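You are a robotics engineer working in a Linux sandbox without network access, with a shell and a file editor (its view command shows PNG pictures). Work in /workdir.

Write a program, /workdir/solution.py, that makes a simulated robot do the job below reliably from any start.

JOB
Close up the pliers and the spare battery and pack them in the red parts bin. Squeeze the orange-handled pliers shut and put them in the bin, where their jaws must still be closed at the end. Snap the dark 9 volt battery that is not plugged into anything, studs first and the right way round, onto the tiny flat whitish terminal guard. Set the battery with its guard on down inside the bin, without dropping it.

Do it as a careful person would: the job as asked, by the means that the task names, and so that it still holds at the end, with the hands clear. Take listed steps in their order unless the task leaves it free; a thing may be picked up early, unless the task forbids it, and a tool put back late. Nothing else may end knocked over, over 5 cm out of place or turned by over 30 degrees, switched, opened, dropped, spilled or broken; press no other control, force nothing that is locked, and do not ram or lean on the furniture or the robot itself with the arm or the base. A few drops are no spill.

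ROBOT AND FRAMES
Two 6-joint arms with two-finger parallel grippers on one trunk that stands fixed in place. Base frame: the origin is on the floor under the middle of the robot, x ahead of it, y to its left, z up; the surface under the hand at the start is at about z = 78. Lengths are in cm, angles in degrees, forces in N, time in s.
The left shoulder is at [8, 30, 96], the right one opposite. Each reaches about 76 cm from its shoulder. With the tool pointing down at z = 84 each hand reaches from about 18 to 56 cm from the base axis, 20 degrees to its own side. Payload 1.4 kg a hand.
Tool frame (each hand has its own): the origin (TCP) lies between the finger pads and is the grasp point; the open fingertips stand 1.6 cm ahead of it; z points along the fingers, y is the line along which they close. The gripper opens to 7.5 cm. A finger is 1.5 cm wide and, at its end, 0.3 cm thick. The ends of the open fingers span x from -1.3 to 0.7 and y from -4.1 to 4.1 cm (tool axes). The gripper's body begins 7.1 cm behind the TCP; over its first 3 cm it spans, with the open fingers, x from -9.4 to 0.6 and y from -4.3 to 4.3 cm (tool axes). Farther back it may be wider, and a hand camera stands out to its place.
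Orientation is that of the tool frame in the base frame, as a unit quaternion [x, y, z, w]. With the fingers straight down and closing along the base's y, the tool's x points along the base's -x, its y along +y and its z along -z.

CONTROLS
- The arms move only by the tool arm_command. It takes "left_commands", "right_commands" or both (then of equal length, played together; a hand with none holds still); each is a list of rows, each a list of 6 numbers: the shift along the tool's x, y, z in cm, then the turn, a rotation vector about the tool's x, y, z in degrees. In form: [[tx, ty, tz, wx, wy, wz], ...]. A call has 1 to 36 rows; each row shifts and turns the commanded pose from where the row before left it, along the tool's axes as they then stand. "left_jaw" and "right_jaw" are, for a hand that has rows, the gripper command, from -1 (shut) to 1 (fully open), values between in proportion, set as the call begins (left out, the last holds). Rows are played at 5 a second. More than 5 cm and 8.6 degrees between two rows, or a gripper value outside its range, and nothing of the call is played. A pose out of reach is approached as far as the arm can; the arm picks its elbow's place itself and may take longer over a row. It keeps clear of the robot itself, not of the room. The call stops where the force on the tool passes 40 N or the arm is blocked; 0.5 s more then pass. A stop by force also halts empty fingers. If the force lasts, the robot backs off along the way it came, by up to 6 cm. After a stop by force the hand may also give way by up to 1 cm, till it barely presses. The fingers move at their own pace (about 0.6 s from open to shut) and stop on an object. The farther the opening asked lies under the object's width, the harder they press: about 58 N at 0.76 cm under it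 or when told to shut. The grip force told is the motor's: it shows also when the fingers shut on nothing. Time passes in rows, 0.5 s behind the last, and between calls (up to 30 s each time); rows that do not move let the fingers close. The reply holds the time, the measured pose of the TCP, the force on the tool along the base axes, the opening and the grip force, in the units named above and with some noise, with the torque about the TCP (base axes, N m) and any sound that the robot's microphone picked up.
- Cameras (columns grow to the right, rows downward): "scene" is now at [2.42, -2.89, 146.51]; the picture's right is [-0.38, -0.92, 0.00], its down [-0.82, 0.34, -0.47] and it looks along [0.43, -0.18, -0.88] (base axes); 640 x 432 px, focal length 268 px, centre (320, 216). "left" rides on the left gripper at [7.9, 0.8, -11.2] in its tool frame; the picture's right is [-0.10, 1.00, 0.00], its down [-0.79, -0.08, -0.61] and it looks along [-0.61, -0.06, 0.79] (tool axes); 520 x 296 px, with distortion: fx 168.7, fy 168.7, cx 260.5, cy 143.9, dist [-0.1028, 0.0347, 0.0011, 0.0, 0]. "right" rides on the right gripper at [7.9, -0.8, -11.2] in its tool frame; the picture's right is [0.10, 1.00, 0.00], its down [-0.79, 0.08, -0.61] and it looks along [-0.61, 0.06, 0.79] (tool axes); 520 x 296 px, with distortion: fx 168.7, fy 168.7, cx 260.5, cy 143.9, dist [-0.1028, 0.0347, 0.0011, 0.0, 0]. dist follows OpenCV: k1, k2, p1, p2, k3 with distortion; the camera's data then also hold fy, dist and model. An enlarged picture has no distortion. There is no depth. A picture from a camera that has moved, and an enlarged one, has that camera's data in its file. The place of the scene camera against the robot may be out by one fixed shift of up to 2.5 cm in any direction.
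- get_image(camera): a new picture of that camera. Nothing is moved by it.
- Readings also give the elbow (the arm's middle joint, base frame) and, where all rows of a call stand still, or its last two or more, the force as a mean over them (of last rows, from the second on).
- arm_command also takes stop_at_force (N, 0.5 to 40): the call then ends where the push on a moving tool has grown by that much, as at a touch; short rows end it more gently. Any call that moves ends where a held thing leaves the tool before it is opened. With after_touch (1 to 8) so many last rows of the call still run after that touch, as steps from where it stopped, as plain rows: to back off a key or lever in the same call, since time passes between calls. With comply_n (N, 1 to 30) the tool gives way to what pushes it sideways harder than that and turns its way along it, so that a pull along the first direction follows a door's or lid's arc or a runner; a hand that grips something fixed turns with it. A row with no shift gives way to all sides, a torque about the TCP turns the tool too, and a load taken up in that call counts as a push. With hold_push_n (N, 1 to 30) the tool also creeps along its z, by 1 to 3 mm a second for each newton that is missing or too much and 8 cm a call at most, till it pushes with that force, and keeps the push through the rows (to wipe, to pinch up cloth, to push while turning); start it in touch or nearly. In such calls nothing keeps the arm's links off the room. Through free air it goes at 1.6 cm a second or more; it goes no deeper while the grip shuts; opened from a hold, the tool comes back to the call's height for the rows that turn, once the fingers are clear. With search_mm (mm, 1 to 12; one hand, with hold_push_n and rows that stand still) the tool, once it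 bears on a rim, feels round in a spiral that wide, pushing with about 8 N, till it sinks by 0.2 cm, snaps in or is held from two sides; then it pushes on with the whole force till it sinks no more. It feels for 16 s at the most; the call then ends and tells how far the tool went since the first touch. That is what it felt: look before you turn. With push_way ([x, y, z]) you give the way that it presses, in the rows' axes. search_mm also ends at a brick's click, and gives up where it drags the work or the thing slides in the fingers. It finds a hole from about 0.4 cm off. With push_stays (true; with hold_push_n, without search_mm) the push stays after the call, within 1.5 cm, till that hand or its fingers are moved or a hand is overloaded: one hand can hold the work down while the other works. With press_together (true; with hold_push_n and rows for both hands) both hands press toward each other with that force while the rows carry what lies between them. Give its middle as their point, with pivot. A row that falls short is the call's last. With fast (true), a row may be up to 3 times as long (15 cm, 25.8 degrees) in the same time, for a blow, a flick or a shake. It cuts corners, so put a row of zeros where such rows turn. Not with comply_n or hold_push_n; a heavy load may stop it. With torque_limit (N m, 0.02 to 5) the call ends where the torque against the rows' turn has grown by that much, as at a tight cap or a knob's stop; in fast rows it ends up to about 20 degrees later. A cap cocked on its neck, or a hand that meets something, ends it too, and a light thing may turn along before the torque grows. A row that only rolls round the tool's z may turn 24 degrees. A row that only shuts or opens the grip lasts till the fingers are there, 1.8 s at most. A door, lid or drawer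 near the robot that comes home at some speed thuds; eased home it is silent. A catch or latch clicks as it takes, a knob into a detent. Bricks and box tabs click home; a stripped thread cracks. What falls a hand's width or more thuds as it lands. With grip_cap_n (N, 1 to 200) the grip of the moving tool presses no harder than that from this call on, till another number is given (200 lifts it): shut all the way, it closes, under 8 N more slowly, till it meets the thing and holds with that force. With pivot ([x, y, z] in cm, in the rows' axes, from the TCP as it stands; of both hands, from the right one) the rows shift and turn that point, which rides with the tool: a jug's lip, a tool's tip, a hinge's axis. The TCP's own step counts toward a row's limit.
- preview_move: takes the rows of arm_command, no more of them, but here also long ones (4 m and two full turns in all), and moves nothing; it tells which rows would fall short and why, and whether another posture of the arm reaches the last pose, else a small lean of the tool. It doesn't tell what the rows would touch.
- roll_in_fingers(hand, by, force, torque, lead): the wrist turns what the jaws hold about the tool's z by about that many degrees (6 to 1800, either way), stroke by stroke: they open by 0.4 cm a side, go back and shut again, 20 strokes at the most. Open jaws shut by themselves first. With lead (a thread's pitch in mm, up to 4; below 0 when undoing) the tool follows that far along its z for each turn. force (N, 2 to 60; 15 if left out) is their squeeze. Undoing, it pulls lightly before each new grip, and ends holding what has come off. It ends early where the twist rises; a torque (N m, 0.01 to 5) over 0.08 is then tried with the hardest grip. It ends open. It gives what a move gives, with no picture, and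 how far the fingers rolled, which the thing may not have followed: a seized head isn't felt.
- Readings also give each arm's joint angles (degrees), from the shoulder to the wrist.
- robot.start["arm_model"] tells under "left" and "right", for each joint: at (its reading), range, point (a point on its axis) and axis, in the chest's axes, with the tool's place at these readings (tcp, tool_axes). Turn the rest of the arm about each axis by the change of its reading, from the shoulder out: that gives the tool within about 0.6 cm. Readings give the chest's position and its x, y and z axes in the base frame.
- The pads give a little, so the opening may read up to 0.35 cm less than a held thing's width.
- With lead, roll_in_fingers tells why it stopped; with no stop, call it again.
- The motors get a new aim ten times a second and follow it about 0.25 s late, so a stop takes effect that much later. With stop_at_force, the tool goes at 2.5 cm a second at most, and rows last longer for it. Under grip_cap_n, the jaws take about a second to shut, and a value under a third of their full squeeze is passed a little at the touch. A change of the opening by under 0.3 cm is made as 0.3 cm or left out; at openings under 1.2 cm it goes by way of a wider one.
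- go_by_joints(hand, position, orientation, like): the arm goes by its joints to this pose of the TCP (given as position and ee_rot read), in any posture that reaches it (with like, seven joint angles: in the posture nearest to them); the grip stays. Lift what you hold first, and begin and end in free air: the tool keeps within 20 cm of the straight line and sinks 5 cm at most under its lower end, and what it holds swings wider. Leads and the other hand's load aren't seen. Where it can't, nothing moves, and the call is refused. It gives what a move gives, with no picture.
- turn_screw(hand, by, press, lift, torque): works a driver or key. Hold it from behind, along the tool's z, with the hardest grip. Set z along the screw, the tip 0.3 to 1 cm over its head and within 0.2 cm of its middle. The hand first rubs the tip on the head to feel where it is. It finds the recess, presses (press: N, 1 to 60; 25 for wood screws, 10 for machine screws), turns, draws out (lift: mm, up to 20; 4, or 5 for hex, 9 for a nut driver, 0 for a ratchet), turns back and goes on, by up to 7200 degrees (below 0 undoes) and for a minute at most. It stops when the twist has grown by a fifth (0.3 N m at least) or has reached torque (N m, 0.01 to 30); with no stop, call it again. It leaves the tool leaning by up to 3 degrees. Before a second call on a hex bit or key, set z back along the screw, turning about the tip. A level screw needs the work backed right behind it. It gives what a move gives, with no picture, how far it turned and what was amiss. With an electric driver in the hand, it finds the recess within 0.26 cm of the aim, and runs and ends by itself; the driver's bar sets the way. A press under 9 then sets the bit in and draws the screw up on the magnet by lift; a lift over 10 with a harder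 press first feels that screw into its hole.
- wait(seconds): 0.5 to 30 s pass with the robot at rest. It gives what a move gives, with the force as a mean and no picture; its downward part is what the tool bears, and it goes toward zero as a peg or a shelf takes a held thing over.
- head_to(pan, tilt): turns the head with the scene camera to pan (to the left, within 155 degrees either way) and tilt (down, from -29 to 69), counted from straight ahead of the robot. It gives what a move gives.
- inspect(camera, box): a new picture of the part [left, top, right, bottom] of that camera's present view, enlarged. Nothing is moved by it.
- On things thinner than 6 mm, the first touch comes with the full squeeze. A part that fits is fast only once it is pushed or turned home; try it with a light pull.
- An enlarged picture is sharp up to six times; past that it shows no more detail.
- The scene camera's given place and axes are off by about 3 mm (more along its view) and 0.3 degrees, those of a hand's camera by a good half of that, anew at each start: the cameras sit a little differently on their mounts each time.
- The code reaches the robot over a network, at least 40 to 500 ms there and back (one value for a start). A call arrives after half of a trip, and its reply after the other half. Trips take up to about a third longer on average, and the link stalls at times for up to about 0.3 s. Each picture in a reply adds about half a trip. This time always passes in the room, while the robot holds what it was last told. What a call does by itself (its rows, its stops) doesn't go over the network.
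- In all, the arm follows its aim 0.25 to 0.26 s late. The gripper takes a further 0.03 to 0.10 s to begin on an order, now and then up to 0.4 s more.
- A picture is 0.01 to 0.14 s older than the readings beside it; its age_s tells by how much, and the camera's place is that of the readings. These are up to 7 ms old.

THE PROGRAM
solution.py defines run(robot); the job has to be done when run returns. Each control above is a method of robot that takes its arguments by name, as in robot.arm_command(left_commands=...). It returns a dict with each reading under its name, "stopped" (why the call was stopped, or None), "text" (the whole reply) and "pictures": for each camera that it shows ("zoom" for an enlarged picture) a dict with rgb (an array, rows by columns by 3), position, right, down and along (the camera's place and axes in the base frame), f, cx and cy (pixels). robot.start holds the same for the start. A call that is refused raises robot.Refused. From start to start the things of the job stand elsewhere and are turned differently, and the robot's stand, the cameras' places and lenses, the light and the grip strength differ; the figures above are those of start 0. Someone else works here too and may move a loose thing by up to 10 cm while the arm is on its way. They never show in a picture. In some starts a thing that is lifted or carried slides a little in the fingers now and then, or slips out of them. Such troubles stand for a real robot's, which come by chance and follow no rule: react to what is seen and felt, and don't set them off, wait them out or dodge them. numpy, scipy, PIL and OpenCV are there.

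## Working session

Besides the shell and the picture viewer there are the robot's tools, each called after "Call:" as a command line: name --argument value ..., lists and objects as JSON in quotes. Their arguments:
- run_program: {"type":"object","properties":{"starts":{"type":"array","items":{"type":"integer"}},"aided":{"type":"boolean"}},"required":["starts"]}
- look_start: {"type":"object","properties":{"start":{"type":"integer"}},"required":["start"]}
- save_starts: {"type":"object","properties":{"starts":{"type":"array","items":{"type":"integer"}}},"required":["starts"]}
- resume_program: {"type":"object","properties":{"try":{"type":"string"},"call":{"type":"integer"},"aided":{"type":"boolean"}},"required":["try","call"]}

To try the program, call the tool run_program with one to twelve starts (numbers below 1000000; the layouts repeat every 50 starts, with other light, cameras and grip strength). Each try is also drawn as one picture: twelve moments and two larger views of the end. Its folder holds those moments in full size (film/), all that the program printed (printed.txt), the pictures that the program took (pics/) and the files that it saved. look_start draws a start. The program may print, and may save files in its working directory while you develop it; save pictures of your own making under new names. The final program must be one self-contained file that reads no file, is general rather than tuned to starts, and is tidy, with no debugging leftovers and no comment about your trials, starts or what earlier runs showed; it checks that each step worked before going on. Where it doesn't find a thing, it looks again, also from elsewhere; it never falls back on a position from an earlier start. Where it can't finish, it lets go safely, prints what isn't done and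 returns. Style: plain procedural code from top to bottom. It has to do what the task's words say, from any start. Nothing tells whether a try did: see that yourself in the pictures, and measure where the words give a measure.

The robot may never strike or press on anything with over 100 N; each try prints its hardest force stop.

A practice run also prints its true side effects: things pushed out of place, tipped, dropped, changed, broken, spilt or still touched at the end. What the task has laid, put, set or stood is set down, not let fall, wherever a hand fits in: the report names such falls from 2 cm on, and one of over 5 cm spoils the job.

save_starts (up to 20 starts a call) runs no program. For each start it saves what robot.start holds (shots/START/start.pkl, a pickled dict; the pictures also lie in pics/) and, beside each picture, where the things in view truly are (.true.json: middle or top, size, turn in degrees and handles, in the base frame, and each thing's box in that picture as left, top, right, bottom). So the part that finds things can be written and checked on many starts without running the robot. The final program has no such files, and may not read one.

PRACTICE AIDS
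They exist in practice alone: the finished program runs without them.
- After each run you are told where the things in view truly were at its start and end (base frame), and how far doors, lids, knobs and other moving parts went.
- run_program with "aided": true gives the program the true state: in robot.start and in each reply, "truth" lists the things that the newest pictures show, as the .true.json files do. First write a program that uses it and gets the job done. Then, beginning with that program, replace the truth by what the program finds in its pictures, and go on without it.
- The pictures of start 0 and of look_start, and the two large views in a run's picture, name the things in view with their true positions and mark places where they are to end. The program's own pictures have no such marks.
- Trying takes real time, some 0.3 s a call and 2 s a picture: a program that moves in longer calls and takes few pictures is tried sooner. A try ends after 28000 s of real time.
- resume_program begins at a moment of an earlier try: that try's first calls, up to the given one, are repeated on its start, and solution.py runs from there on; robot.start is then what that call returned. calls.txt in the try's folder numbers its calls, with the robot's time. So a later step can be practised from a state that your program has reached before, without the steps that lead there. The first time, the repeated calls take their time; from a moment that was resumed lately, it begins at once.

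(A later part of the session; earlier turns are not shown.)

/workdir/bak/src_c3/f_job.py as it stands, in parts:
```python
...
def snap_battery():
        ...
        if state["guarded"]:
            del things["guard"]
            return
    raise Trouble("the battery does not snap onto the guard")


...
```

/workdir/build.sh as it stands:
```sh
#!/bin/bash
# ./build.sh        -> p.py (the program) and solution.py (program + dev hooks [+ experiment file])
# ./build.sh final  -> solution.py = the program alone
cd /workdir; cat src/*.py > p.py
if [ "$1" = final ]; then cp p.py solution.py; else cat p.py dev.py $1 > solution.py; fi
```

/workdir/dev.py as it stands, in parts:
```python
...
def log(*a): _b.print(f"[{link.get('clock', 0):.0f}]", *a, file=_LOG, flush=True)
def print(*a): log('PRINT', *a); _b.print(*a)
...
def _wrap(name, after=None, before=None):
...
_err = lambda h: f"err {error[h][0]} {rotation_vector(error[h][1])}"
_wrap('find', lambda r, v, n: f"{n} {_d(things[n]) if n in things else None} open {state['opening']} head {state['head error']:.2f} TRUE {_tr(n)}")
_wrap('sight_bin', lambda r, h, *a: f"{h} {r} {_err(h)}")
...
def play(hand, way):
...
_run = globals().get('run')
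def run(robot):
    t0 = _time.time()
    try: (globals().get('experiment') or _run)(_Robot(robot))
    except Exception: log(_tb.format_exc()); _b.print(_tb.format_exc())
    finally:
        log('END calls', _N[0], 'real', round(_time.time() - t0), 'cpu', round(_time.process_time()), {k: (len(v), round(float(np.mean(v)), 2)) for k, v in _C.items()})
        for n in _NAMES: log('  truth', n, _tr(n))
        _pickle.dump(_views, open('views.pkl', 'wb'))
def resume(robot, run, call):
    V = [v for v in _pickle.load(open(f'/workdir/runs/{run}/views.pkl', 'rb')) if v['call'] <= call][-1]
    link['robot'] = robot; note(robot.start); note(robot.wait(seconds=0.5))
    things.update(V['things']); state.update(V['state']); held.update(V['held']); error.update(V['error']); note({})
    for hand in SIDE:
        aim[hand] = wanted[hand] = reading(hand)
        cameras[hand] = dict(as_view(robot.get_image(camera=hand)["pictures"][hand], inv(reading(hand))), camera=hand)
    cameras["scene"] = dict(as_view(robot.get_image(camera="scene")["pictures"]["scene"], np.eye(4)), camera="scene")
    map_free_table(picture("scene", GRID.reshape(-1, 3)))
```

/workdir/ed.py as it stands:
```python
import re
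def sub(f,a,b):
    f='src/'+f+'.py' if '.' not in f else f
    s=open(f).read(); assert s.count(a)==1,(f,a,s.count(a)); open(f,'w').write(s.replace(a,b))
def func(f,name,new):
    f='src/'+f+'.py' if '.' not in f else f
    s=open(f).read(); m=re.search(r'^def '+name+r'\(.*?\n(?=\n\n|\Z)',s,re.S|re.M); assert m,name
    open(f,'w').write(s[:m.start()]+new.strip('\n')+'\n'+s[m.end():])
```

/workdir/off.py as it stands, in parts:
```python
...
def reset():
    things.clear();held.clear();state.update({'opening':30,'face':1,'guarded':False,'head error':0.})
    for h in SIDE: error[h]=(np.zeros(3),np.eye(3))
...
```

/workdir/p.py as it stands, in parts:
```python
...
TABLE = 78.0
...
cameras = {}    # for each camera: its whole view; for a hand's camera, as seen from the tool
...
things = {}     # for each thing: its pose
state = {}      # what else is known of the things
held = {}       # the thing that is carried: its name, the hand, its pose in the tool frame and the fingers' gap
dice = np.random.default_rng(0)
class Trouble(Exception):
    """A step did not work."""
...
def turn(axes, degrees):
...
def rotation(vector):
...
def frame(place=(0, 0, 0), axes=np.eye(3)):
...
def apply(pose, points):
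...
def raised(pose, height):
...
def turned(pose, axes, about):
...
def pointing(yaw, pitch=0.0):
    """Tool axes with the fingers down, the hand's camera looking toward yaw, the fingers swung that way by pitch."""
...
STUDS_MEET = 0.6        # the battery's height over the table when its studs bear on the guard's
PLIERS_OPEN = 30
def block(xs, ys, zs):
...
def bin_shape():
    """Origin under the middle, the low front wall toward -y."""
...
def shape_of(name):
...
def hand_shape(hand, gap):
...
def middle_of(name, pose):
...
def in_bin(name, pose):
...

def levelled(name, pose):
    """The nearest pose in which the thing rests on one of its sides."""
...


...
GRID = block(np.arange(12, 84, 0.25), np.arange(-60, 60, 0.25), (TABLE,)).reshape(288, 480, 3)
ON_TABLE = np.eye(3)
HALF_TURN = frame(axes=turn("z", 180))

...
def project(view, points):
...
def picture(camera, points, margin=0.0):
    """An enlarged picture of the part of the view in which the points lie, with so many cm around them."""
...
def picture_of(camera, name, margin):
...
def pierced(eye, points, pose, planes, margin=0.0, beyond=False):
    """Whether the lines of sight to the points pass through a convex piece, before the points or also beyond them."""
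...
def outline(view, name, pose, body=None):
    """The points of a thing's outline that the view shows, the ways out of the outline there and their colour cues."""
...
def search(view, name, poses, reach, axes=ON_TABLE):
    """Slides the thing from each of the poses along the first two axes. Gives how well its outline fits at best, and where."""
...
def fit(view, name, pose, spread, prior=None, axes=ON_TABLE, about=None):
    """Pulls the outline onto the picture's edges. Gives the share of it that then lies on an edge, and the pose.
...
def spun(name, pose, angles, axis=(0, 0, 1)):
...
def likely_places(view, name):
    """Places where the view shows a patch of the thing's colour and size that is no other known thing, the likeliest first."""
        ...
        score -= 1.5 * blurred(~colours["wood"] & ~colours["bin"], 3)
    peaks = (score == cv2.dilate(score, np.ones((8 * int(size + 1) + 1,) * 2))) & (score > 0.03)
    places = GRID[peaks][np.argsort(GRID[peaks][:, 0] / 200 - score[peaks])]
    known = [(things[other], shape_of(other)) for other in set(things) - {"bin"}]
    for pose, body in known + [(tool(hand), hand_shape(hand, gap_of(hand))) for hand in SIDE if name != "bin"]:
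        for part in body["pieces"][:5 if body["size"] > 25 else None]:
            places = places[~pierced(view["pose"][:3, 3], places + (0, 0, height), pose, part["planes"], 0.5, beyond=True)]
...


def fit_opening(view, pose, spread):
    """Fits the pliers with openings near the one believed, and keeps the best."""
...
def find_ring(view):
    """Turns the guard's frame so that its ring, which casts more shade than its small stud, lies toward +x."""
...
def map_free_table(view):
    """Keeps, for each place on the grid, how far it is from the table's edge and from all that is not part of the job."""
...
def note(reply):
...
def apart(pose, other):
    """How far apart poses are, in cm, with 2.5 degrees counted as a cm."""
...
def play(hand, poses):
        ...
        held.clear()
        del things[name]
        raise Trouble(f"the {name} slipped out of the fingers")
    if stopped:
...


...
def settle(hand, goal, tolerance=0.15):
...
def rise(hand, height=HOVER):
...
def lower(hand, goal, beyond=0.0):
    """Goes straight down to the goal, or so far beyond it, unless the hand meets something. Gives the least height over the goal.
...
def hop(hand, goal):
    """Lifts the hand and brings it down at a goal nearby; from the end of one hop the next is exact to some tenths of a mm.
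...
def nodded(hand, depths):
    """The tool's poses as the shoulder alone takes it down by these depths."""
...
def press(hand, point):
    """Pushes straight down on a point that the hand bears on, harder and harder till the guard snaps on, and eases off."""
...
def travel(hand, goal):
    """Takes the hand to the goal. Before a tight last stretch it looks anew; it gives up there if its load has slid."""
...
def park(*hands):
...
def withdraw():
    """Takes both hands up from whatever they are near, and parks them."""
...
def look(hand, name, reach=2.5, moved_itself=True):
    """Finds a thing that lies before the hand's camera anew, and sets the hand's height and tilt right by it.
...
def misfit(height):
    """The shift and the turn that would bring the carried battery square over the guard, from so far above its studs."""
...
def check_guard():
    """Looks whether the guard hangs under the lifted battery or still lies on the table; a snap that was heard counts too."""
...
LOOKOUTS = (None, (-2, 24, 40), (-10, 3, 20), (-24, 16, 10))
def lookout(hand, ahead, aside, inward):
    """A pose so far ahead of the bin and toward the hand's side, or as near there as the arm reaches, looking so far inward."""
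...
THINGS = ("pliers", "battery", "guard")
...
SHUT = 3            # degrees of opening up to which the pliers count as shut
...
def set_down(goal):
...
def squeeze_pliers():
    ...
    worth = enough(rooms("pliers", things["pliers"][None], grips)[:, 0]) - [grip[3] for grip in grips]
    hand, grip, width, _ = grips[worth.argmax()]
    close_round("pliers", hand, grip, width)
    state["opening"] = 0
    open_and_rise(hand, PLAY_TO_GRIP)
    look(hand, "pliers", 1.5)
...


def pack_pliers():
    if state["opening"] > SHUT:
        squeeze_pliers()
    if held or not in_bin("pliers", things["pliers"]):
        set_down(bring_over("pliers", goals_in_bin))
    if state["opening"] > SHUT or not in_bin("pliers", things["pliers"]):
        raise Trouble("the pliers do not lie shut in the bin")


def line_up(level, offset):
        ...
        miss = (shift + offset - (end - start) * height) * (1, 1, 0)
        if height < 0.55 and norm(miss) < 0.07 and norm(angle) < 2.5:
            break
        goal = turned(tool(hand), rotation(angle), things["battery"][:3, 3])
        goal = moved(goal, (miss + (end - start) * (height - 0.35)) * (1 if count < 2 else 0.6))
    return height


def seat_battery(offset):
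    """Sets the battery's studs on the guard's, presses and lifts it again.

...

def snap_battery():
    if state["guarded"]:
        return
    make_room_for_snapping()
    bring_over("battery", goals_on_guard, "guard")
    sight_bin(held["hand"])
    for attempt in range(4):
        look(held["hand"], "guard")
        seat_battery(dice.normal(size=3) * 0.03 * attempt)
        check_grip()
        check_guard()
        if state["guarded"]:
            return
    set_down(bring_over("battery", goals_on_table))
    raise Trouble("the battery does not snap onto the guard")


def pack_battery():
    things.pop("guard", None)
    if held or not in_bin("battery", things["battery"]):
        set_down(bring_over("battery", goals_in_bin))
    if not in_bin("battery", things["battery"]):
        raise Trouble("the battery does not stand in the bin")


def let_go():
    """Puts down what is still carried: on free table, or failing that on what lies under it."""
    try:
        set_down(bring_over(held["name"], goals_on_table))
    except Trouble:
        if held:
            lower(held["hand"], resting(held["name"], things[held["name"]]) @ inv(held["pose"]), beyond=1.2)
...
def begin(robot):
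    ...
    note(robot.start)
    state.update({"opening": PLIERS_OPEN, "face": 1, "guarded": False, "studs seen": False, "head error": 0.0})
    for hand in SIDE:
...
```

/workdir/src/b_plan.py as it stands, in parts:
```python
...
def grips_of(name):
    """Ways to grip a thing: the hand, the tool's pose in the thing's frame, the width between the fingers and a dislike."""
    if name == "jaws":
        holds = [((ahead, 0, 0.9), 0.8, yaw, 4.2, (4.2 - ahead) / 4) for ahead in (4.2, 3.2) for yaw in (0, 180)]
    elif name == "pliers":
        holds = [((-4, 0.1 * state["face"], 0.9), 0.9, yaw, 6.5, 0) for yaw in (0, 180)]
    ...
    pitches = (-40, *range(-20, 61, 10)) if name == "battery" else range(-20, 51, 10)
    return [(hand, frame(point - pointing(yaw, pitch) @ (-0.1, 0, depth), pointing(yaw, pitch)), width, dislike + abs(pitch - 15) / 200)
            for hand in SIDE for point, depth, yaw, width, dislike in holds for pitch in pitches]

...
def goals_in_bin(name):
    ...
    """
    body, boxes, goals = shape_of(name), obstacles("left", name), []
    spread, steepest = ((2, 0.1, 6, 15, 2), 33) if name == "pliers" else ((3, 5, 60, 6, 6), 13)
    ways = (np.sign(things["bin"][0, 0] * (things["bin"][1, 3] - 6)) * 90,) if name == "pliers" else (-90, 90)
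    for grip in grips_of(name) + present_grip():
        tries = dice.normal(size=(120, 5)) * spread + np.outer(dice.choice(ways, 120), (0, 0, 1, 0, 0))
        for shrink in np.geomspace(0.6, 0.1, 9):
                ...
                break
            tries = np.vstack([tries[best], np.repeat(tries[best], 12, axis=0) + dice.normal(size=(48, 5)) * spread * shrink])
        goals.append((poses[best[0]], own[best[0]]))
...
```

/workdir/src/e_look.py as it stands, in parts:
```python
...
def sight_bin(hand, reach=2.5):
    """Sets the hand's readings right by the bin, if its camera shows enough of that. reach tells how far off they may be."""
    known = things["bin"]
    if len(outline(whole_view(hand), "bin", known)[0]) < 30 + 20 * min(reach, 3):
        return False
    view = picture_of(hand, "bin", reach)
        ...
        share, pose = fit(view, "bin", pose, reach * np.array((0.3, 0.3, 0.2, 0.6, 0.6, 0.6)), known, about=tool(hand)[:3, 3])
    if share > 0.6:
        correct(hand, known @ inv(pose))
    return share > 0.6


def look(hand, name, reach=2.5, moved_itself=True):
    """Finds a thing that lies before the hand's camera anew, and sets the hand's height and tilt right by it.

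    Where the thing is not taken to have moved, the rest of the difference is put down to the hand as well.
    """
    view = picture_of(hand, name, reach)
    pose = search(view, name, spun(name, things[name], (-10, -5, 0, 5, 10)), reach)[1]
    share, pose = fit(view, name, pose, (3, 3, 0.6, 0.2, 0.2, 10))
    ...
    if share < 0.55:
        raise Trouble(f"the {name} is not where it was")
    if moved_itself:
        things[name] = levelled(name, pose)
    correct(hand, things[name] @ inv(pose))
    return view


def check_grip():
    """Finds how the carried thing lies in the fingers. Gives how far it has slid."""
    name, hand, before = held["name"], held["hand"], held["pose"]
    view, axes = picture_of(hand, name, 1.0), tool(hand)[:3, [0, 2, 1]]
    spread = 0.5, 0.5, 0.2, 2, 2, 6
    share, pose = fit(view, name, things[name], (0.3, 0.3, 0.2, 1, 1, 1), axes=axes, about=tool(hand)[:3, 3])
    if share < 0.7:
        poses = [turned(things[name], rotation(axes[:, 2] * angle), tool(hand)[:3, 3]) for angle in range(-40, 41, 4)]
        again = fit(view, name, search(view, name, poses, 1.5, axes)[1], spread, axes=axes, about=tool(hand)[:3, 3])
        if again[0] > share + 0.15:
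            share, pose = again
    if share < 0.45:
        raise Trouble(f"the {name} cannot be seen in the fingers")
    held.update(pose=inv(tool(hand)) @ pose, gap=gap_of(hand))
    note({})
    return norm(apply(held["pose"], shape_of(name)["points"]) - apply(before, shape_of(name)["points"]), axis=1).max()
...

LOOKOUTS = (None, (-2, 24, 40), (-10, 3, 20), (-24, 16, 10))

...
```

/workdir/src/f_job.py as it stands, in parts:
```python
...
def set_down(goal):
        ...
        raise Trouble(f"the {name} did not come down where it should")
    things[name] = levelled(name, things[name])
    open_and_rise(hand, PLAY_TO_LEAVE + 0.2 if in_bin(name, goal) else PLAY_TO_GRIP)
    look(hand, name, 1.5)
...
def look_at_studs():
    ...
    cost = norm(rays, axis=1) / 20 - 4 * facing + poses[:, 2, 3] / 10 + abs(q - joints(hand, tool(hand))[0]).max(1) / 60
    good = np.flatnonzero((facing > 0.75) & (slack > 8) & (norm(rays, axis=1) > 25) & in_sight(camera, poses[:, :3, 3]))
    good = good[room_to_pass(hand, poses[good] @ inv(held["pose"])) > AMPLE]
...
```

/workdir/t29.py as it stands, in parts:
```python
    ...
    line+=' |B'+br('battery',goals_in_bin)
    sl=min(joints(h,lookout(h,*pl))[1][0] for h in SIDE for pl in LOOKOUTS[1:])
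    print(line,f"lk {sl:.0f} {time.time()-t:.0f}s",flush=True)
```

```bash
cd /workdir && cat > /tmp/e2.py <<'EOF'
import sys; sys.path.insert(0,'/workdir')
from ed import *
# planner: repeatable goals, other choices after troubles
sub('b_plan','''    return [(hand, frame(point - pointing(yaw, pitch) @ (-0.1, 0, depth), pointing(yaw, pitch)), width, dislike + abs(pitch - 15) / 200)
            for hand in SIDE for point, depth, yaw, width, dislike in holds for pitch in pitches]''',
'''    whims, doubt = np.random.default_rng(state["troubles"]), 0.15 * max(state["troubles"] - 1, 0)
    return [(hand, frame(point - pointing(yaw, pitch) @ (-0.1, 0, depth), pointing(yaw, pitch)), width,
             dislike + abs(pitch - 15) / 200 + doubt * whims.random())
            for hand in SIDE for point, depth, yaw, width, dislike in holds for pitch in pitches]''')
sub('b_plan','''the width between the fingers and a dislike."""''','''the width between the fingers and a dislike.

    After repeated trouble the dislikes are shuffled somewhat, so that other grips get their turn.
    """''')
sub('b_plan','''    body, boxes, goals = shape_of(name), obstacles("left", name), []
''','''    body, boxes, goals = shape_of(name), obstacles("left", name), []
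    draws = np.random.default_rng(state["troubles"])
''')
sub('b_plan','tries = dice.normal(size=(120, 5)) * spread + np.outer(dice.choice(ways, 120)','tries = draws.normal(size=(120, 5)) * spread + np.outer(draws.choice(ways, 120)')
sub('b_plan','+ dice.normal(size=(48, 5))','+ draws.normal(size=(48, 5))')

# sight
func('c_sight','in_sight','''
def in_sight(hand, pose, points, margin):
    """Whether the camera of a hand at that pose shows the points, well clear of its fingers and by a margin of the bin."""
    view = dict(cameras[hand], pose=pose @ cameras[hand]["pose"])
    shown = (abs(project(view, points) / view["centre"] - 1) < 0.75).all(1)
    for place, body, clear in ((pose, hand_shape(hand, gap_of(hand)), 0.8), (things["bin"], bin_shape(), margin)):
        for part in body["pieces"][:5]:
            shown &= ~pierced(view["pose"][:3, 3], points, place, part["planes"], clear)
    return shown
''')
sub('f_job','in_sight(camera, poses[:, :3, 3])','in_sight(camera, tool(camera), poses[:, :3, 3], 3)')
sub('c_sight','''    peaks = (score == cv2.dilate(score, np.ones((8 * int(size + 1) + 1,) * 2))) & (score > 0.03)
''','''    peaks = (score == cv2.dilate(score, np.ones((8 * int(size + 1) + 1,) * 2))) & (score > 0.03) & WITHIN_REACH
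''')
sub('c_sight','''    known = [(things[other], shape_of(other)) for other in set(things) - {"bin"}]
    for pose, body in known + [(tool(hand), hand_shape(hand, gap_of(hand))) for hand in SIDE if name != "bin"]:
''','''    known = [(things[other], shape_of(other)) for other in set(things) - {"bin"}]
    for pose, body in (known + [(tool(hand), hand_shape(hand, gap_of(hand))) for hand in SIDE]) * (name != "bin"):
''')
sub('c_sight','''ON_TABLE = np.eye(3)
''','''WITHIN_REACH = (GRID[..., 0] < 76) & (abs(GRID[..., 1]) < 52)
ON_TABLE = np.eye(3)
''')
func('c_sight','find','''
def find(view, name, last):
    """Looks closely where a thing was last and at the likely places for it, and keeps its pose if its outline fits at one."""
    reach, least = {"bin": (5, 100), "pliers": (5, 130), "battery": (2, 70), "guard": (1, 70)}[name]
    known = state["opening"], state["face"]
    forms = [(*known, side) for side in ((0, 0), (90, 0), (0, 90), (180, 0))[:4 if name == "battery" else 1]]
    if name == "pliers":
        forms = [(opening, face, (0, 0)) for opening in (PLIERS_OPEN, PLIERS_OPEN // 2, 0) for face in (1, -1)]
    places = list(likely_places(view, name))
    if last is not None and len(outline(view, name, last)[0]) > least / 2:
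        places.insert(0, np.r_[middle_of(name, last)[:2], TABLE])
    for place in places:
        close = picture(view["camera"], place + block((0,), (0,), (0, 9 if name == "bin" else 2)), shape_of(name)["size"] / 2 + reach)
        trials = []
        for state["opening"], state["face"], side in forms:
            pose = levelled(name, frame(place, turn("xy", side)) @ frame(-shape_of(name)["middle"]))
            angles = range(-180, 0 if reach < 5 and 90 not in side else 180, 10 if reach < 5 else 6)
            pose = search(close, name, spun(name, pose, angles), reach)[1]
            share, pose = fit(close, name, pose, (3, 3, 1.5 if name == "bin" else 0.3, 0.5, 0.5, 8))
            trials.append((share * min(len(outline(close, name, pose)[0]) / least, 1), pose, state["opening"], state["face"]))
        share, pose, state["opening"], state["face"] = max(trials, key=lambda trial: trial[0])
        if name == "pliers":
            share, pose = fit_opening(close, pose, (1, 1, 0.3, 0.5, 0.5, 4))
        if share * min(len(outline(close, name, pose)[0]) / least, 1) > 0.6:
            if name == "bin" and view["camera"] == "scene":
                state["head error"] += TABLE - pose[2, 3]
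            things[name] = levelled(name, pose)
            if name == "guard":
                find_ring(close)
            return
    state["opening"], state["face"] = known
''')

# motion: a slipped thing is taken to lie under the hand
sub('d_motion','        del things[name]\n','        things[name] = levelled(name, things[name])\n')

# looking
sub('e_look','''    if share > 0.6:
        correct(hand, known @ inv(pose))
    return share > 0.6
''','''    if share > 0.6:
        correct(hand, known @ inv(pose))
    elif share < 0.45:
        seen = search(picture_of("scene", "bin", 10), "bin", spun("bin", known, range(-40, 41, 5)), 10)[1]
        if apart(seen, known) > 2.2:
            raise Trouble("the bin has been moved")
    return share > 0.6
''')
sub('e_look','''reach tells how far off they may be."""''','''reach tells how far off they may be.

    Where the bin does not show as expected, the head looks whether it still stands in its place.
    """''')
sub('e_look','''    view = picture_of(hand, name, reach)
    pose = search(view, name, spun(name, things[name], (-10, -5, 0, 5, 10)), reach)[1]''','''    view, opening = picture_of(hand, name, reach), state["opening"]
    pose = search(view, name, spun(name, things[name], (-10, -5, 0, 5, 10)), reach)[1]''')
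sub('e_look','''        raise Trouble(f"the {name} is not where it was")''','''        state["opening"] = opening
        raise Trouble(f"the {name} cannot be seen in the expected place")''')
sub('e_look','''    correct(hand, things[name] @ inv(pose))
    return view
''','''    correct(hand, things[name] @ inv(pose))
''')
func('e_look','check_grip','''
def check_grip():
    """Finds how the carried thing lies in the fingers, if the camera shows that. Gives how far it has slid."""
    name, hand, before = held["name"], held["hand"], held["pose"]
    view, axes, middle = picture_of(hand, name, 1.0), tool(hand)[:3, [0, 2, 1]], tool(hand)[:3, 3]
    share, pose = fit(view, name, things[name], (0.3, 0.3, 0.2, 1, 1, 1), axes=axes, about=middle)
    if share < 0.7 and name != "guard":
        poses = [turned(things[name], rotation(axes[:, 2] * angle), middle) for angle in range(-12, 13, 3)]
        again = fit(view, name, search(view, name, poses, 1.0, axes)[1], (0.5, 0.5, 0.2, 2, 2, 4), axes=axes, about=middle)
        if again[0] > share + 0.15:
            share, pose = again
    held.update(pose=inv(tool(hand)) @ pose if share > 0.5 else before, gap=gap_of(hand))
    note({})
    return norm(apply(held["pose"], shape_of(name)["points"]) - apply(before, shape_of(name)["points"]), axis=1).max()
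''')
s=open('src/e_look.py').read()
s=s[:s.index('LOOKOUTS = ')]+'''def look_out(places, chances):
    """Takes a free hand to where its camera shows the likeliest of the places from nearby. Gives the hand and what it shows."""
    offers = []
    for hand in sorted(set(SIDE) - {held.get("hand")}):
        poses = frame(dice.uniform((26, -42, 91), (64, 42, 104), (1500, 3)), pointing(*dice.uniform((-80, -10), (80, 50), (1500, 2)).T[..., None]))
        poses = poses[joints(hand, poses)[1] > 8]
        for pose in poses[room_to_pass(hand, poses) > AMPLE + 1]:
            offers.append((hand, pose, in_sight(hand, pose, places, 0.3) * np.clip(2 - norm(places - pose[:3, 3], axis=1) / 22, 0, 1)))
    hand, pose, shown = max(offers, key=lambda offer: offer[2] @ chances)
    travel(hand, pose)
    sight_bin(hand)
    return hand, shown


def seek(camera, names, before):
    """Looks with a camera for those of the things that are still missing. Gives the ones that remain so."""
    if missing := [name for name in names if name not in things]:
        view = picture(camera, GRID.reshape(-1, 3))
        for name in missing:
            find(view, name, before.get(name))
    return [name for name in names if name not in things]


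def survey(names):
    """Finds the bin and these things from the head, and whatever it misses from the hands, in one place after another.

    What was last known to lie in the bin, and shows nowhere, is taken to lie there still.
    """
    withdraw()
    before = dict(things)
    packed = [name for name in things if is_packed(name)]
    for name in ("bin", *names):
        things.pop(name, None)
    if all(seek(camera, ["bin"], before) for camera in ("scene", *SIDE)):
        things.update(before)
        raise Trouble("the bin cannot be found")
    for name in packed:
        (before if name in names else things)[name] = things["bin"] @ inv(before["bin"]) @ before[name]
    missing = seek("scene", names, before)
    for hand in SIDE:
        sight_bin(hand, 6.0)
    places = GRID[::10, ::10][WITHIN_REACH[::10, ::10]] + (0, 0, 1.5)
    unseen = np.ones(len(places))
    for _ in range(6):
        if missing:
            last = middle_of(missing[0], before[missing[0]]) if missing[0] in before else things["bin"][:3, 3]
            hand, shown = look_out(places, unseen / (1 + (norm(places - last, axis=1) / 7) ** 4))
            unseen *= 1 - 0.95 * shown
            missing = seek(hand, names, before)
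            park(hand)
    things.update({name: before[name] for name in missing if name in packed})
    map_free_table(picture("scene", GRID.reshape(-1, 3)))
    for name in set(missing) - set(packed):
        raise Trouble(f"the {name} cannot be found")
    if "battery" in names:
        state["studs seen"] = False
'''
open('src/e_look.py','w').write(s)
sub('a_shapes','''def levelled(name, pose):''','''def is_packed(name):
    return name in things and name != held.get("name") and in_bin(name, things[name])


def levelled(name, pose):''')
EOF
python3 /tmp/e2.py; sed -n 1,12p src/f_job.py
```

```text
# ---------------------------------------------------------------- handling

THINGS = ("pliers", "battery", "guard")
TRIES = 10
SHUT = 3            # degrees of opening up to which the pliers count as shut


def close_round(name, hand, grip, width):
    """Brings the open fingers down round a thing and shuts them."""
    park(other_hand(hand))
```

View /workdir/start0/pics/000_scene.png

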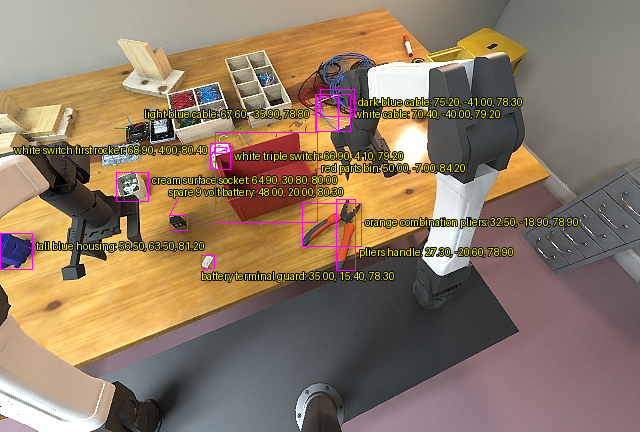

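```bash
cd /workdir && cat > /tmp/e3.py <<'EOF'
import sys; sys.path.insert(0,'/workdir')
from ed import *
sub('f_job','''TRIES = 10
''','''ROUNDS = 20         # steps that are begun at most, counting those that are begun again
''')
sub('f_job','''    hand, grip, width, _ = grips[worth.argmax()]
    close_round''','''    hand, grip, width, _ = grips[worth.argmax()]
    if worth.max() < enough(-0.4):
        raise Trouble("no hand has room to squeeze the pliers")
    close_round''')
func('f_job','pack_pliers','''
def pack_pliers():
    if state["opening"] > SHUT and not held:
        squeeze_pliers()
    if not is_packed("pliers"):
        set_down(bring_over("pliers", goals_in_bin))
    if state["opening"] > SHUT or not is_packed("pliers"):
        raise Trouble("the pliers do not lie shut in the bin")
''')
sub('f_job','if height < 0.55 and norm(miss)','if height < 0.7 and norm(miss)')
sub('f_job','(height - 0.35))','(height - 0.5))')
func('f_job','seat_battery','''
def seat_battery(offset, drift):
    """Sets the battery's studs on the guard's, off by so much, presses and lifts it again.

    Once touched, the guard goes along with the battery. So a first touch only tells its height, and the battery is
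    lined up just above that. What a landing still misses by is added to the drift that the next one allows for.
    """
    hand = held["hand"]
    seated = frame((0, 0, STUDS_MEET)) @ inv(held["pose"])
    settle(hand, raised(things["guard"] @ seated, 2))
    look(hand, "guard", 0.7)
    lower(hand, things["guard"] @ seated, beyond=1.0)
    level = tool(hand)[2, 3]
    for tolerance in (0.1, 0.13, 0.16, 0.2):
        if state["guarded"]:
            break
        height = line_up(level, offset + drift)
        play(hand, as_read(hand, nodded(hand, np.linspace(0, height + 0.1, 4))))
        miss = misfit(0)[0] + offset
        log('MISS', miss[:2], 'offset', offset[:2], 'drift', drift[:2])
        drift += 0.5 * miss
        if norm(miss) < tolerance:
            break
    press(hand, things["battery"][:3, 3])
    hop(hand, raised(tool(hand), 1.5))
    rise(hand, HOVER - 1.5)
''')
func('f_job','snap_battery','''
def snap_battery():
    make_room_for_snapping()
    bring_over("battery", goals_on_guard, "guard")
    sight_bin(held["hand"])
    drift = np.zeros(3)
    for offset in ((0, 0), (0, 0), (0.1, 0), (-0.05, 0.09), (-0.05, -0.09)):
        look(held["hand"], "guard")
        seat_battery(np.r_[offset, 0], drift)
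        check_grip()
        check_guard()
        if state["guarded"]:
            del things["guard"]
            return
    set_down(bring_over("battery", goals_on_table))
    raise Trouble("the battery does not snap onto the guard")
''')
func('f_job','pack_battery','''
def pack_battery():
    set_down(bring_over("battery", goals_in_bin))
    if not is_packed("battery"):
        raise Trouble("the battery does not stand in the bin")


def steps_left():
    """The steps that are not done, as far as is known, each with the words that tell so."""
    steps = [(is_packed("pliers") and state["opening"] <= SHUT, pack_pliers, "the pliers are not packed shut"),
             (state["guarded"], snap_battery, "the guard is not on the battery"),
             (state["guarded"] and is_packed("battery"), pack_battery, "the battery is not packed")]
    return [(step, words) for done, step, words in steps if not done]
''')
sub('f_job','"head error": 0.0})','"head error": 0.0, "troubles": 0})')
func('f_job','run','''
def run(robot):
    """Looks round before each step. What is packed is looked at again after trouble and at the end."""
    begin(robot)
    for _ in range(ROUNDS):
        try:
            if state["guarded"]:
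                things.pop("guard", None)
            names = [name for name in THINGS[:2 if state["guarded"] else 3] if name != held.get("name")]
            survey([name for name in names if not is_packed(name) or state["troubles"] or not steps_left()])
            if not steps_left():
                break
            if held.get("troubles", 0) > 1:
                let_go()
            steps_left()[0][0]()
            state["troubles"] = 0
        except (Trouble, robot.Refused) as trouble:
            print(f"Trouble: {trouble}.")
            state["troubles"] += 1
            if held:
                held["troubles"] = held.get("troubles", 0) + 1
    try:
        if held:
            let_go()
        withdraw()
    except (Trouble, robot.Refused) as trouble:
        print(f"Trouble: {trouble}.")
    print("Not done: " + "; ".join(words for _, words in steps_left()) + "." if steps_left() else "Done.")
''')
sub('f_job','''            del things["guard"]
''','')
sub('dev.py',"_wrap('find', lambda r, v, n: ","_wrap('look_out', lambda r, *a: f\"{r[0]} {tool(r[0])[:3, 3]} shown {r[1].sum():.0f}\")\n_wrap('find', lambda r, v, n, l: ")
sub('off.py',"'head error':0.}","'head error':0.,'troubles':0}")
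sub('t29.py',"""    sl=min(joints(h,lookout(h,*pl))[1][0] for h in SIDE for pl in LOOKOUTS[1:])
""","")
sub('t29.py','lk {sl:.0f} ','')
EOF
python3 /tmp/e3.py; ./build.sh; python3 -c "import p"; python3 t29.py 11 12
```

```text
11 P r w6.5 p50 1.4/0.3/0.3 t10 |G l w2.0 p40 2.8/3.0/6.0 |S l w2.6 p30 3.0/1.0/6.0 |B l w1.7 p20 3.0/3.0/6.0 >r w1.7 p50 3.0/0.8/0.8 t11 17s
```

```bash
cd /workdir && cat > /tmp/e4.py <<'EOF'
import sys; sys.path.insert(0,'/workdir')
from ed import *
sub('f_job','''    if state["opening"] > SHUT and not held:
''','''    if held and held["name"] != "pliers":
        let_go()
    if state["opening"] > SHUT and not held:
''')
EOF
python3 /tmp/e4.py; ./build.sh; python3 -c "import p"
```

```text
(no output)
```

Call:
run_program --starts '[0,1,12,14,22,31,5,8]' --aided true

```text
start 0: the program ran to its end; ended at 409 s after 340 calls; force stops 0; side effects: none; picture: runs/029_start0/film.png
truly, at the start (base frame, cm): pliers handle middle [27.3, -20.6, 78.9], turned to 30.0 degrees (shut 0.0, open 30.0); orange combination pliers middle [32.5, -18.9, 78.9], turned -66.0 degrees; battery terminal guard middle [35.0, 15.4, 78.3], turned 137.0 degrees; spare 9 volt battery middle [48.0, 20.0, 80.3], turned -90.0 degrees; short red wire middle [54.5, -26.6, 78.2], turned -116.0 degrees; cream surface socket middle [64.9, 30.8, 80.0], turned -84.0 degrees; red parts bin middle [50.0, -7.0, 84.2], turned 0.0 degrees; light blue cable middle [67.6, -35.9, 78.8]; white cable middle [70.4, -40.0, 79.2]; clear-handled screwdriver middle [68.4, -5.5, 78.8], turned 17.0 degrees; white switch third rocker middle [65.0, 4.2, 80.4], turned to 7.0 degrees (shut -7.0, open 7.0); tall blue housing middle [56.5, 63.5, 81.2], turned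 -104.0 degrees; white switch second rocker middle [66.9, 4.1, 80.4], turned to 7.0 degrees (shut -7.0, open 7.0); white triple switch middle [66.9, 4.1, 79.2], turned -93.0 degrees; dark blue cable middle [75.2, -41.0, 78.3]; white switch first rocker middle [68.9, 4.0, 80.4], turned to -7.0 degrees (shut -7.0, open 7.0)
truly, at the end (base frame, cm): pliers handle middle [49.8, -4.2, 79.3], turned to 0.0 degrees (shut 0.0, open 30.0); orange combination pliers middle [52.3, -6.2, 79.3], turned -90.0 degrees; battery terminal guard middle [45.8, -2.7, 78.7], turned -92.0 degrees; cream surface socket middle [64.9, 30.8, 80.0], turned -84.0 degrees; tall blue housing middle [56.5, 63.5, 81.2], turned -104.0 degrees; light blue cable middle [67.6, -35.9, 78.8]; red parts bin middle [50.1, -6.1, 84.2], turned -1.0 degrees; white cable middle [70.4, -40.0, 79.2]
truly, parts that move: pliers handle turns from 0 (shut) to 30 (open) degrees: 30 at the start, -0 to 30 on the way, 0 at the end; white switch third rocker turns from -7 (shut) to 7 (open) degrees: 7 at the start, 7 to 7 on the way, 7 at the end; white switch second rocker turns from -7 (shut) to 7 (open) degrees: 7 at the start, 7 to 7 on the way, 7 at the end; white switch first rocker turns from -7 (shut) to 7 (open) degrees: -7 at the start, -7 to -7 on the way, -7 at the end; earth terminal screw turns from 0 (shut) to 540 (open) degrees: 0 at the start, 0 to 0 on the way, 0 at the end; neutral terminal screw turns from 0 (shut) to 540 (open) degrees: 0 at the start, 0 to 0 on the way, 0 at the end; live terminal screw turns from 0 (shut) to 540 (open) degrees: 0 at the start, 0 to 0 on the way, 0 at the end; feed terminal screw turns from 0 (shut) to 540 (open) degrees: 0 at the start, 0 to 0 on the way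, 0 at the end
Trouble: the battery cannot be seen in the expected place.
Done.

start 1: the program ran to its end; ended at 410 s after 382 calls; force stops 0; side effects: none; picture: runs/029_start1/film.png
truly, at the start (base frame, cm): pliers handle middle [31.3, -12.6, 78.9], turned to 30.0 degrees (shut 0.0, open 30.0); orange combination pliers middle [36.5, -14.1, 78.9], turned -100.0 degrees; battery terminal guard middle [41.7, 16.2, 78.3], turned 106.0 degrees; spare 9 volt battery middle [53.0, 20.0, 80.3], turned -90.0 degrees; short red wire middle [59.5, -26.6, 78.2], turned -116.0 degrees; red parts bin middle [52.6, -3.9, 84.2], turned 180.0 degrees; cream surface socket middle [69.9, 30.8, 80.0], turned -84.0 degrees; light blue cable middle [72.6, -35.9, 78.8]; white cable middle [75.4, -40.0, 79.2]; clear-handled screwdriver middle [73.4, -5.5, 78.8], turned 17.0 degrees; tall blue housing middle [61.5, 63.5, 81.2], turned -104.0 degrees; white switch second rocker middle [71.9, 4.1, 80.4], turned to 7.0 degrees (shut -7.0, open 7.0); white triple switch middle [71.9, 4.1, 79.2], turned -93.0 degrees; dark blue cable middle [80.2, -41.0, 78.3]; white switch first rocker middle [73.9, 4.0, 80.4], turned to -7.0 degrees (shut -7.0, open 7.0)
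truly, at the end (base frame, cm): pliers handle middle [53.1, -2.9, 79.3], turned to -0.0 degrees (shut 0.0, open 30.0); orange combination pliers middle [56.0, -4.3, 79.3], turned -78.0 degrees; battery terminal guard middle [48.3, 0.0, 78.7], turned -93.0 degrees; cream surface socket middle [69.9, 30.8, 80.0], turned -84.0 degrees; tall blue housing middle [61.5, 63.5, 81.2], turned -104.0 degrees; red parts bin middle [52.6, -3.9, 84.2], turned 180.0 degrees; light blue cable middle [72.6, -35.9, 78.8]; spare 9 volt battery middle [48.3, 0.0, 81.1], turned -93.0 degrees; white cable middle [75.4, -40.0, 79.2]
truly, parts that move: pliers handle turns from 0 (shut) to 30 (open) degrees: 30 at the start, -0 to 30 on the way, -0 at the end; white switch second rocker turns from -7 (shut) to 7 (open) degrees: 7 at the start, 7 to 7 on the way, 7 at the end; white switch first rocker turns from -7 (shut) to 7 (open) degrees: -7 at the start, -7 to -7 on the way, -7 at the end; white switch third rocker turns from -7 (shut) to 7 (open) degrees: 7 at the start, 7 to 7 on the way, 7 at the end
Trouble: the battery cannot be seen in the expected place.
Done.

start 12: the program ran to its end; ended at 438 s after 362 calls; force stops 0; side effects: none; picture: runs/029_start12/film.png
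truly, at the start (base frame, cm): pliers handle middle [31.6, -23.2, 78.9], turned to 30.0 degrees (shut 0.0, open 30.0); orange combination pliers middle [37.0, -22.7, 78.9], turned -79.0 degrees; battery terminal guard middle [36.8, 5.4, 78.3], turned -140.0 degrees; spare 9 volt battery middle [53.0, 20.0, 80.3], turned -90.0 degrees; short red wire middle [59.5, -26.6, 78.2], turned -116.0 degrees; red parts bin middle [53.4, -11.2, 84.2], turned 178.0 degrees; cream surface socket middle [69.9, 30.8, 80.0], turned -84.0 degrees; light blue cable middle [72.6, -35.9, 78.8]; white cable middle [75.4, -40.0, 79.2]; clear-handled screwdriver middle [73.4, -5.5, 78.8], turned 17.0 degrees; tall blue housing middle [61.5, 63.5, 81.2], turned -104.0 degrees; white switch third rocker middle [70.0, 4.2, 80.4], turned to 7.0 degrees (shut -7.0, open 7.0); white switch second rocker middle [71.9, 4.1, 80.4], turned to 7.0 degrees (shut -7.0, open 7.0); white triple switch middle [71.9, 4.1, 79.2], turned -93.0 degrees; single-stripped white lead middle [71.5, -1.3, 78.2], turned -168.0 degrees; dark blue cable middle [80.2, -41.0, 78.3]
truly, at the end (base frame, cm): pliers handle middle [53.9, -11.2, 79.3], turned to 0.0 degrees (shut 0.0, open 30.0); orange combination pliers middle [56.9, -12.4, 79.3], turned -74.0 degrees; battery terminal guard middle [50.4, -16.2, 78.7], turned -94.0 degrees; red parts bin middle [53.3, -11.4, 84.2], turned 178.0 degrees; cream surface socket middle [69.9, 30.8, 80.0], turned -84.0 degrees; tall blue housing middle [61.5, 63.5, 81.2], turned -104.0 degrees; light blue cable middle [72.6, -35.9, 78.8]; white cable middle [75.4, -40.0, 79.2]
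truly, parts that move: pliers handle turns from 0 (shut) to 30 (open) degrees: 30 at the start, -0 to 30 on the way, 0 at the end; white switch third rocker turns from -7 (shut) to 7 (open) degrees: 7 at the start, 7 to 7 on the way, 7 at the end; white switch second rocker turns from -7 (shut) to 7 (open) degrees: 7 at the start, 7 to 7 on the way, 7 at the end; white switch first rocker turns from -7 (shut) to 7 (open) degrees: -7 at the start, -7 to -7 on the way, -7 at the end
Trouble: the battery cannot be seen in the expected place.
Trouble: the battery cannot be seen in the expected place.
Done.

start 14: the program ran to its end; ended at 667 s after 492 calls; force stops 0; side effects: none; picture: runs/029_start14/film.png
truly, at the start (base frame, cm): pliers handle middle [37.9, -11.8, 78.9], turned to 30.0 degrees (shut 0.0, open 30.0); orange combination pliers middle [43.2, -13.1, 78.9], turned -98.0 degrees; battery terminal guard middle [38.5, 16.9, 78.3], turned 139.0 degrees; spare 9 volt battery middle [58.0, 20.0, 80.3], turned -90.0 degrees; short red wire middle [64.5, -26.6, 78.2], turned -116.0 degrees; red parts bin middle [60.0, -7.0, 84.2], turned 0.0 degrees; cream surface socket middle [74.9, 30.8, 80.0], turned -84.0 degrees; light blue cable middle [77.6, -35.9, 78.8]; white cable middle [80.4, -40.0, 79.2]; clear-handled screwdriver middle [78.4, -5.5, 78.8], turned 17.0 degrees; tall blue housing middle [66.5, 63.5, 81.2], turned -104.0 degrees; white switch third rocker middle [75.0, 4.2, 80.4], turned to 7.0 degrees (shut -7.0, open 7.0)
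truly, at the end (base frame, cm): pliers handle middle [61.0, -5.3, 79.3], turned to 0.0 degrees (shut 0.0, open 30.0); orange combination pliers middle [63.2, -7.5, 79.3], turned -97.0 degrees; battery terminal guard middle [56.9, -13.7, 78.7], turned -94.0 degrees; spare 9 volt battery middle [56.9, -13.7, 81.1], turned -94.0 degrees; red parts bin middle [60.4, -7.1, 84.2], turned -2.0 degrees; tall blue housing middle [66.5, 63.5, 81.2], turned -104.0 degrees; cream surface socket middle [74.9, 30.8, 80.0], turned -84.0 degrees
truly, parts that move: pliers handle turns from 0 (shut) to 30 (open) degrees: 30 at the start, -0 to 30 on the way, 0 at the end; white switch third rocker turns from -7 (shut) to 7 (open) degrees: 7 at the start, 7 to 7 on the way, 7 at the end; white switch second rocker turns from -7 (shut) to 7 (open) degrees: 7 at the start, 7 to 7 on the way, 7 at the end; white switch first rocker turns from -7 (shut) to 7 (open) degrees: -7 at the start, -7 to -7 on the way, -7 at the end
Trouble: the battery cannot be seen in the expected place.
Done.

start 22: the program ran to its end; ended at 581 s after 462 calls; force stops 0; side effects: none; picture: runs/029_start22/film.png
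truly, at the start (base frame, cm): pliers handle middle [32.0, -14.5, 78.9], turned to 30.0 degrees (shut 0.0, open 30.0); orange combination pliers middle [37.4, -15.5, 78.9], turned -95.0 degrees; battery terminal guard middle [43.0, 4.3, 78.3], turned 51.0 degrees; spare 9 volt battery middle [53.0, 20.0, 80.3], turned -90.0 degrees; short red wire middle [59.5, -26.6, 78.2], turned -116.0 degrees; red parts bin middle [55.0, -7.0, 84.2], turned 0.0 degrees; cream surface socket middle [69.9, 30.8, 80.0], turned -84.0 degrees; light blue cable middle [72.6, -35.9, 78.8]; white cable middle [75.4, -40.0, 79.2]; clear-handled screwdriver middle [73.4, -5.5, 78.8], turned 17.0 degrees; tall blue housing middle [61.5, 63.5, 81.2], turned -104.0 degrees; white switch third rocker middle [70.0, 4.2, 80.4], turned to 7.0 degrees (shut -7.0, open 7.0); white switch second rocker middle [71.9, 4.1, 80.4], turned to 7.0 degrees (shut -7.0, open 7.0); white triple switch middle [71.9, 4.1, 79.2], turned -93.0 degrees; dark blue cable middle [80.2, -41.0, 78.3]; white switch first rocker middle [73.9, 4.0, 80.4], turned to -7.0 degrees (shut -7.0, open 7.0)
truly, at the end (base frame, cm): orange combination pliers middle [56.2, -7.2, 79.3], turned -89.0 degrees; battery terminal guard middle [51.0, -13.6, 78.7], turned -95.0 degrees; cream surface socket middle [69.9, 30.8, 80.0], turned -84.0 degrees; tall blue housing middle [61.5, 63.5, 81.2], turned -104.0 degrees; red parts bin middle [55.0, -7.0, 84.2], turned 0.0 degrees; light blue cable middle [72.6, -35.9, 78.8]; white cable middle [75.4, -40.0, 79.2]
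truly, parts that move: pliers handle turns from 0 (shut) to 30 (open) degrees: 30 at the start, -0 to 30 on the way, 0 at the end; white switch third rocker turns from -7 (shut) to 7 (open) degrees: 7 at the start, 7 to 7 on the way, 7 at the end; white switch second rocker turns from -7 (shut) to 7 (open) degrees: 7 at the start, 7 to 7 on the way, 7 at the end; white switch first rocker turns from -7 (shut) to 7 (open) degrees: -7 at the start, -7 to -7 on the way, -7 at the end
Trouble: the battery cannot be seen in the expected place.
Done.

start 31: the program ran to its end; ended at 768 s after 550 calls; force stops 0; side effects: none; picture: runs/029_start31/film.png
truly, at the start (base frame, cm): pliers handle middle [31.0, -11.3, 78.9], turned to 30.0 degrees (shut 0.0, open 30.0); orange combination pliers middle [35.4, -8.0, 78.9], turned -48.0 degrees; battery terminal guard middle [40.0, 15.1, 78.3], turned -157.0 degrees; spare 9 volt battery middle [53.0, 25.0, 80.3], turned -90.0 degrees; short red wire middle [59.5, -21.6, 78.2], turned -116.0 degrees; red parts bin middle [54.8, 10.3, 84.2], turned 0.0 degrees; cream surface socket middle [69.9, 35.8, 80.0], turned -84.0 degrees; light blue cable middle [72.6, -30.9, 78.8]; white cable middle [75.4, -35.0, 79.2]; white triple switch middle [71.9, 9.1, 79.2], turned -93.0 degrees; white switch first rocker middle [73.9, 9.0, 80.4], turned to -7.0 degrees (shut -7.0, open 7.0); single-stripped white lead middle [71.5, 3.7, 78.2], turned -168.0 degrees; dark blue cable middle [80.2, -36.0, 78.3]; clear-handled screwdriver middle [73.4, -0.5, 78.8], turned 17.0 degrees; dark red cable middle [81.3, -38.9, 78.8]
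truly, at the end (base frame, cm): pliers handle middle [57.7, 9.6, 79.3], turned to 0.0 degrees (shut 0.0, open 30.0); orange combination pliers middle [55.0, 11.3, 79.3], turned 97.0 degrees; battery terminal guard middle [50.2, 8.8, 78.7], turned 92.0 degrees; red parts bin middle [54.8, 10.4, 84.2], turned 0.0 degrees; spare 9 volt battery middle [50.2, 8.8, 81.1], turned 93.0 degrees; cream surface socket middle [69.9, 35.8, 80.0], turned -84.0 degrees; light blue cable middle [72.6, -30.9, 78.8]; tall blue housing middle [61.5, 68.5, 81.2], turned -104.0 degrees; white cable middle [75.4, -35.0, 79.2]
truly, parts that move: pliers handle turns from 0 (shut) to 30 (open) degrees: 30 at the start, -0 to 30 on the way, 0 at the end; white switch first rocker turns from -7 (shut) to 7 (open) degrees: -7 at the start, -7 to -7 on the way, -7 at the end; white switch second rocker turns from -7 (shut) to 7 (open) degrees: 7 at the start, 7 to 7 on the way, 7 at the end; white switch third rocker turns from -7 (shut) to 7 (open) degrees: 7 at the start, 7 to 7 on the way, 7 at the end
Trouble: the battery cannot be seen in the expected place.
Trouble: the battery cannot be seen in the expected place.
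Done.

start 5: the program ran to its end; ended at 528 s after 498 calls; force stops 0; side effects: none; picture: runs/029_start5/film.png
truly, at the start (base frame, cm): pliers handle middle [46.7, -23.1, 78.9], turned to 30.0 degrees (shut 0.0, open 30.0); orange combination pliers middle [48.9, -28.1, 78.9], turned -150.0 degrees; battery terminal guard middle [44.9, 9.8, 78.3], turned 46.0 degrees; spare 9 volt battery middle [58.0, 20.0, 80.3], turned -90.0 degrees; short red wire middle [64.5, -26.6, 78.2], turned -116.0 degrees; red parts bin middle [59.5, -4.9, 84.2], turned 8.0 degrees; cream surface socket middle [74.9, 30.8, 80.0], turned -84.0 degrees; light blue cable middle [77.6, -35.9, 78.8]; white cable middle [80.4, -40.0, 79.2]; tall blue housing middle [66.5, 63.5, 81.2], turned -104.0 degrees
truly, at the end (base frame, cm): pliers handle middle [60.8, -3.5, 79.3], turned to 0.0 degrees (shut 0.0, open 30.0); orange combination pliers middle [63.5, -5.2, 79.3], turned -83.0 degrees; battery terminal guard middle [58.5, -13.7, 78.7], turned -83.0 degrees; spare 9 volt battery middle [58.5, -13.7, 81.1], turned -84.0 degrees; tall blue housing middle [66.5, 63.5, 81.2], turned -104.0 degrees; cream surface socket middle [74.9, 30.8, 80.0], turned -84.0 degrees; red parts bin middle [59.8, -5.1, 84.2], turned 9.0 degrees
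truly, parts that move: pliers handle turns from 0 (shut) to 30 (open) degrees: 30 at the start, -0 to 30 on the way, 0 at the end; white switch first rocker turns from -7 (shut) to 7 (open) degrees: -7 at the start, -7 to -7 on the way, -7 at the end; white switch second rocker turns from -7 (shut) to 7 (open) degrees: 7 at the start, 7 to 7 on the way, 7 at the end; white switch third rocker turns from -7 (shut) to 7 (open) degrees: 7 at the start, 7 to 7 on the way, 7 at the end
Trouble: the battery cannot be seen in the expected place.
Done.

start 8: the program ran to its end; ended at 578 s after 473 calls; force stops 0; side effects: none; picture: runs/029_start8/film.png
truly, at the start (base frame, cm): pliers handle middle [30.8, -19.7, 78.9], turned to 30.0 degrees (shut 0.0, open 30.0); orange combination pliers middle [35.1, -16.3, 78.9], turned -46.0 degrees; battery terminal guard middle [36.7, 6.4, 78.3], turned -52.0 degrees; spare 9 volt battery middle [53.0, 20.0, 80.3], turned -90.0 degrees; short red wire middle [59.5, -26.6, 78.2], turned -116.0 degrees; cream surface socket middle [69.9, 30.8, 80.0], turned -84.0 degrees; red parts bin middle [54.3, -3.4, 84.2], turned -4.0 degrees; light blue cable middle [72.6, -35.9, 78.8]; white cable middle [75.4, -40.0, 79.2]; white switch third rocker middle [70.0, 4.2, 80.4], turned to 7.0 degrees (shut -7.0, open 7.0); tall blue housing middle [61.5, 63.5, 81.2], turned -104.0 degrees; white switch second rocker middle [71.9, 4.1, 80.4], turned to 7.0 degrees (shut -7.0, open 7.0); white triple switch middle [71.9, 4.1, 79.2], turned -93.0 degrees; dark blue cable middle [80.2, -41.0, 78.3]; white switch first rocker middle [73.9, 4.0, 80.4], turned to -7.0 degrees (shut -7.0, open 7.0)
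truly, at the end (base frame, cm): pliers handle middle [54.1, -1.5, 79.3], turned to 0.0 degrees (shut 0.0, open 30.0); orange combination pliers middle [56.4, -3.6, 79.3], turned -94.0 degrees; battery terminal guard middle [50.5, 1.7, 78.7], turned -95.0 degrees; cream surface socket middle [69.9, 30.8, 80.0], turned -84.0 degrees; tall blue housing middle [61.5, 63.5, 81.2], turned -104.0 degrees; light blue cable middle [72.6, -35.9, 78.8]; red parts bin middle [54.3, -3.3, 84.2], turned -4.0 degrees; white cable middle [75.4, -40.0, 79.2]
truly, parts that move: pliers handle turns from 0 (shut) to 30 (open) degrees: 30 at the start, -0 to 30 on the way, 0 at the end; white switch third rocker turns from -7 (shut) to 7 (open) degrees: 7 at the start, 7 to 7 on the way, 7 at the end; white switch second rocker turns from -7 (shut) to 7 (open) degrees: 7 at the start, 7 to 7 on the way, 7 at the end; white switch first rocker turns from -7 (shut) to 7 (open) degrees: -7 at the start, -7 to -7 on the way, -7 at the end
Trouble: the pliers cannot be seen in the expected place.
Trouble: the battery cannot be seen in the expected place.
Trouble: the pliers lies where the left hand has no room.
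Done.
```

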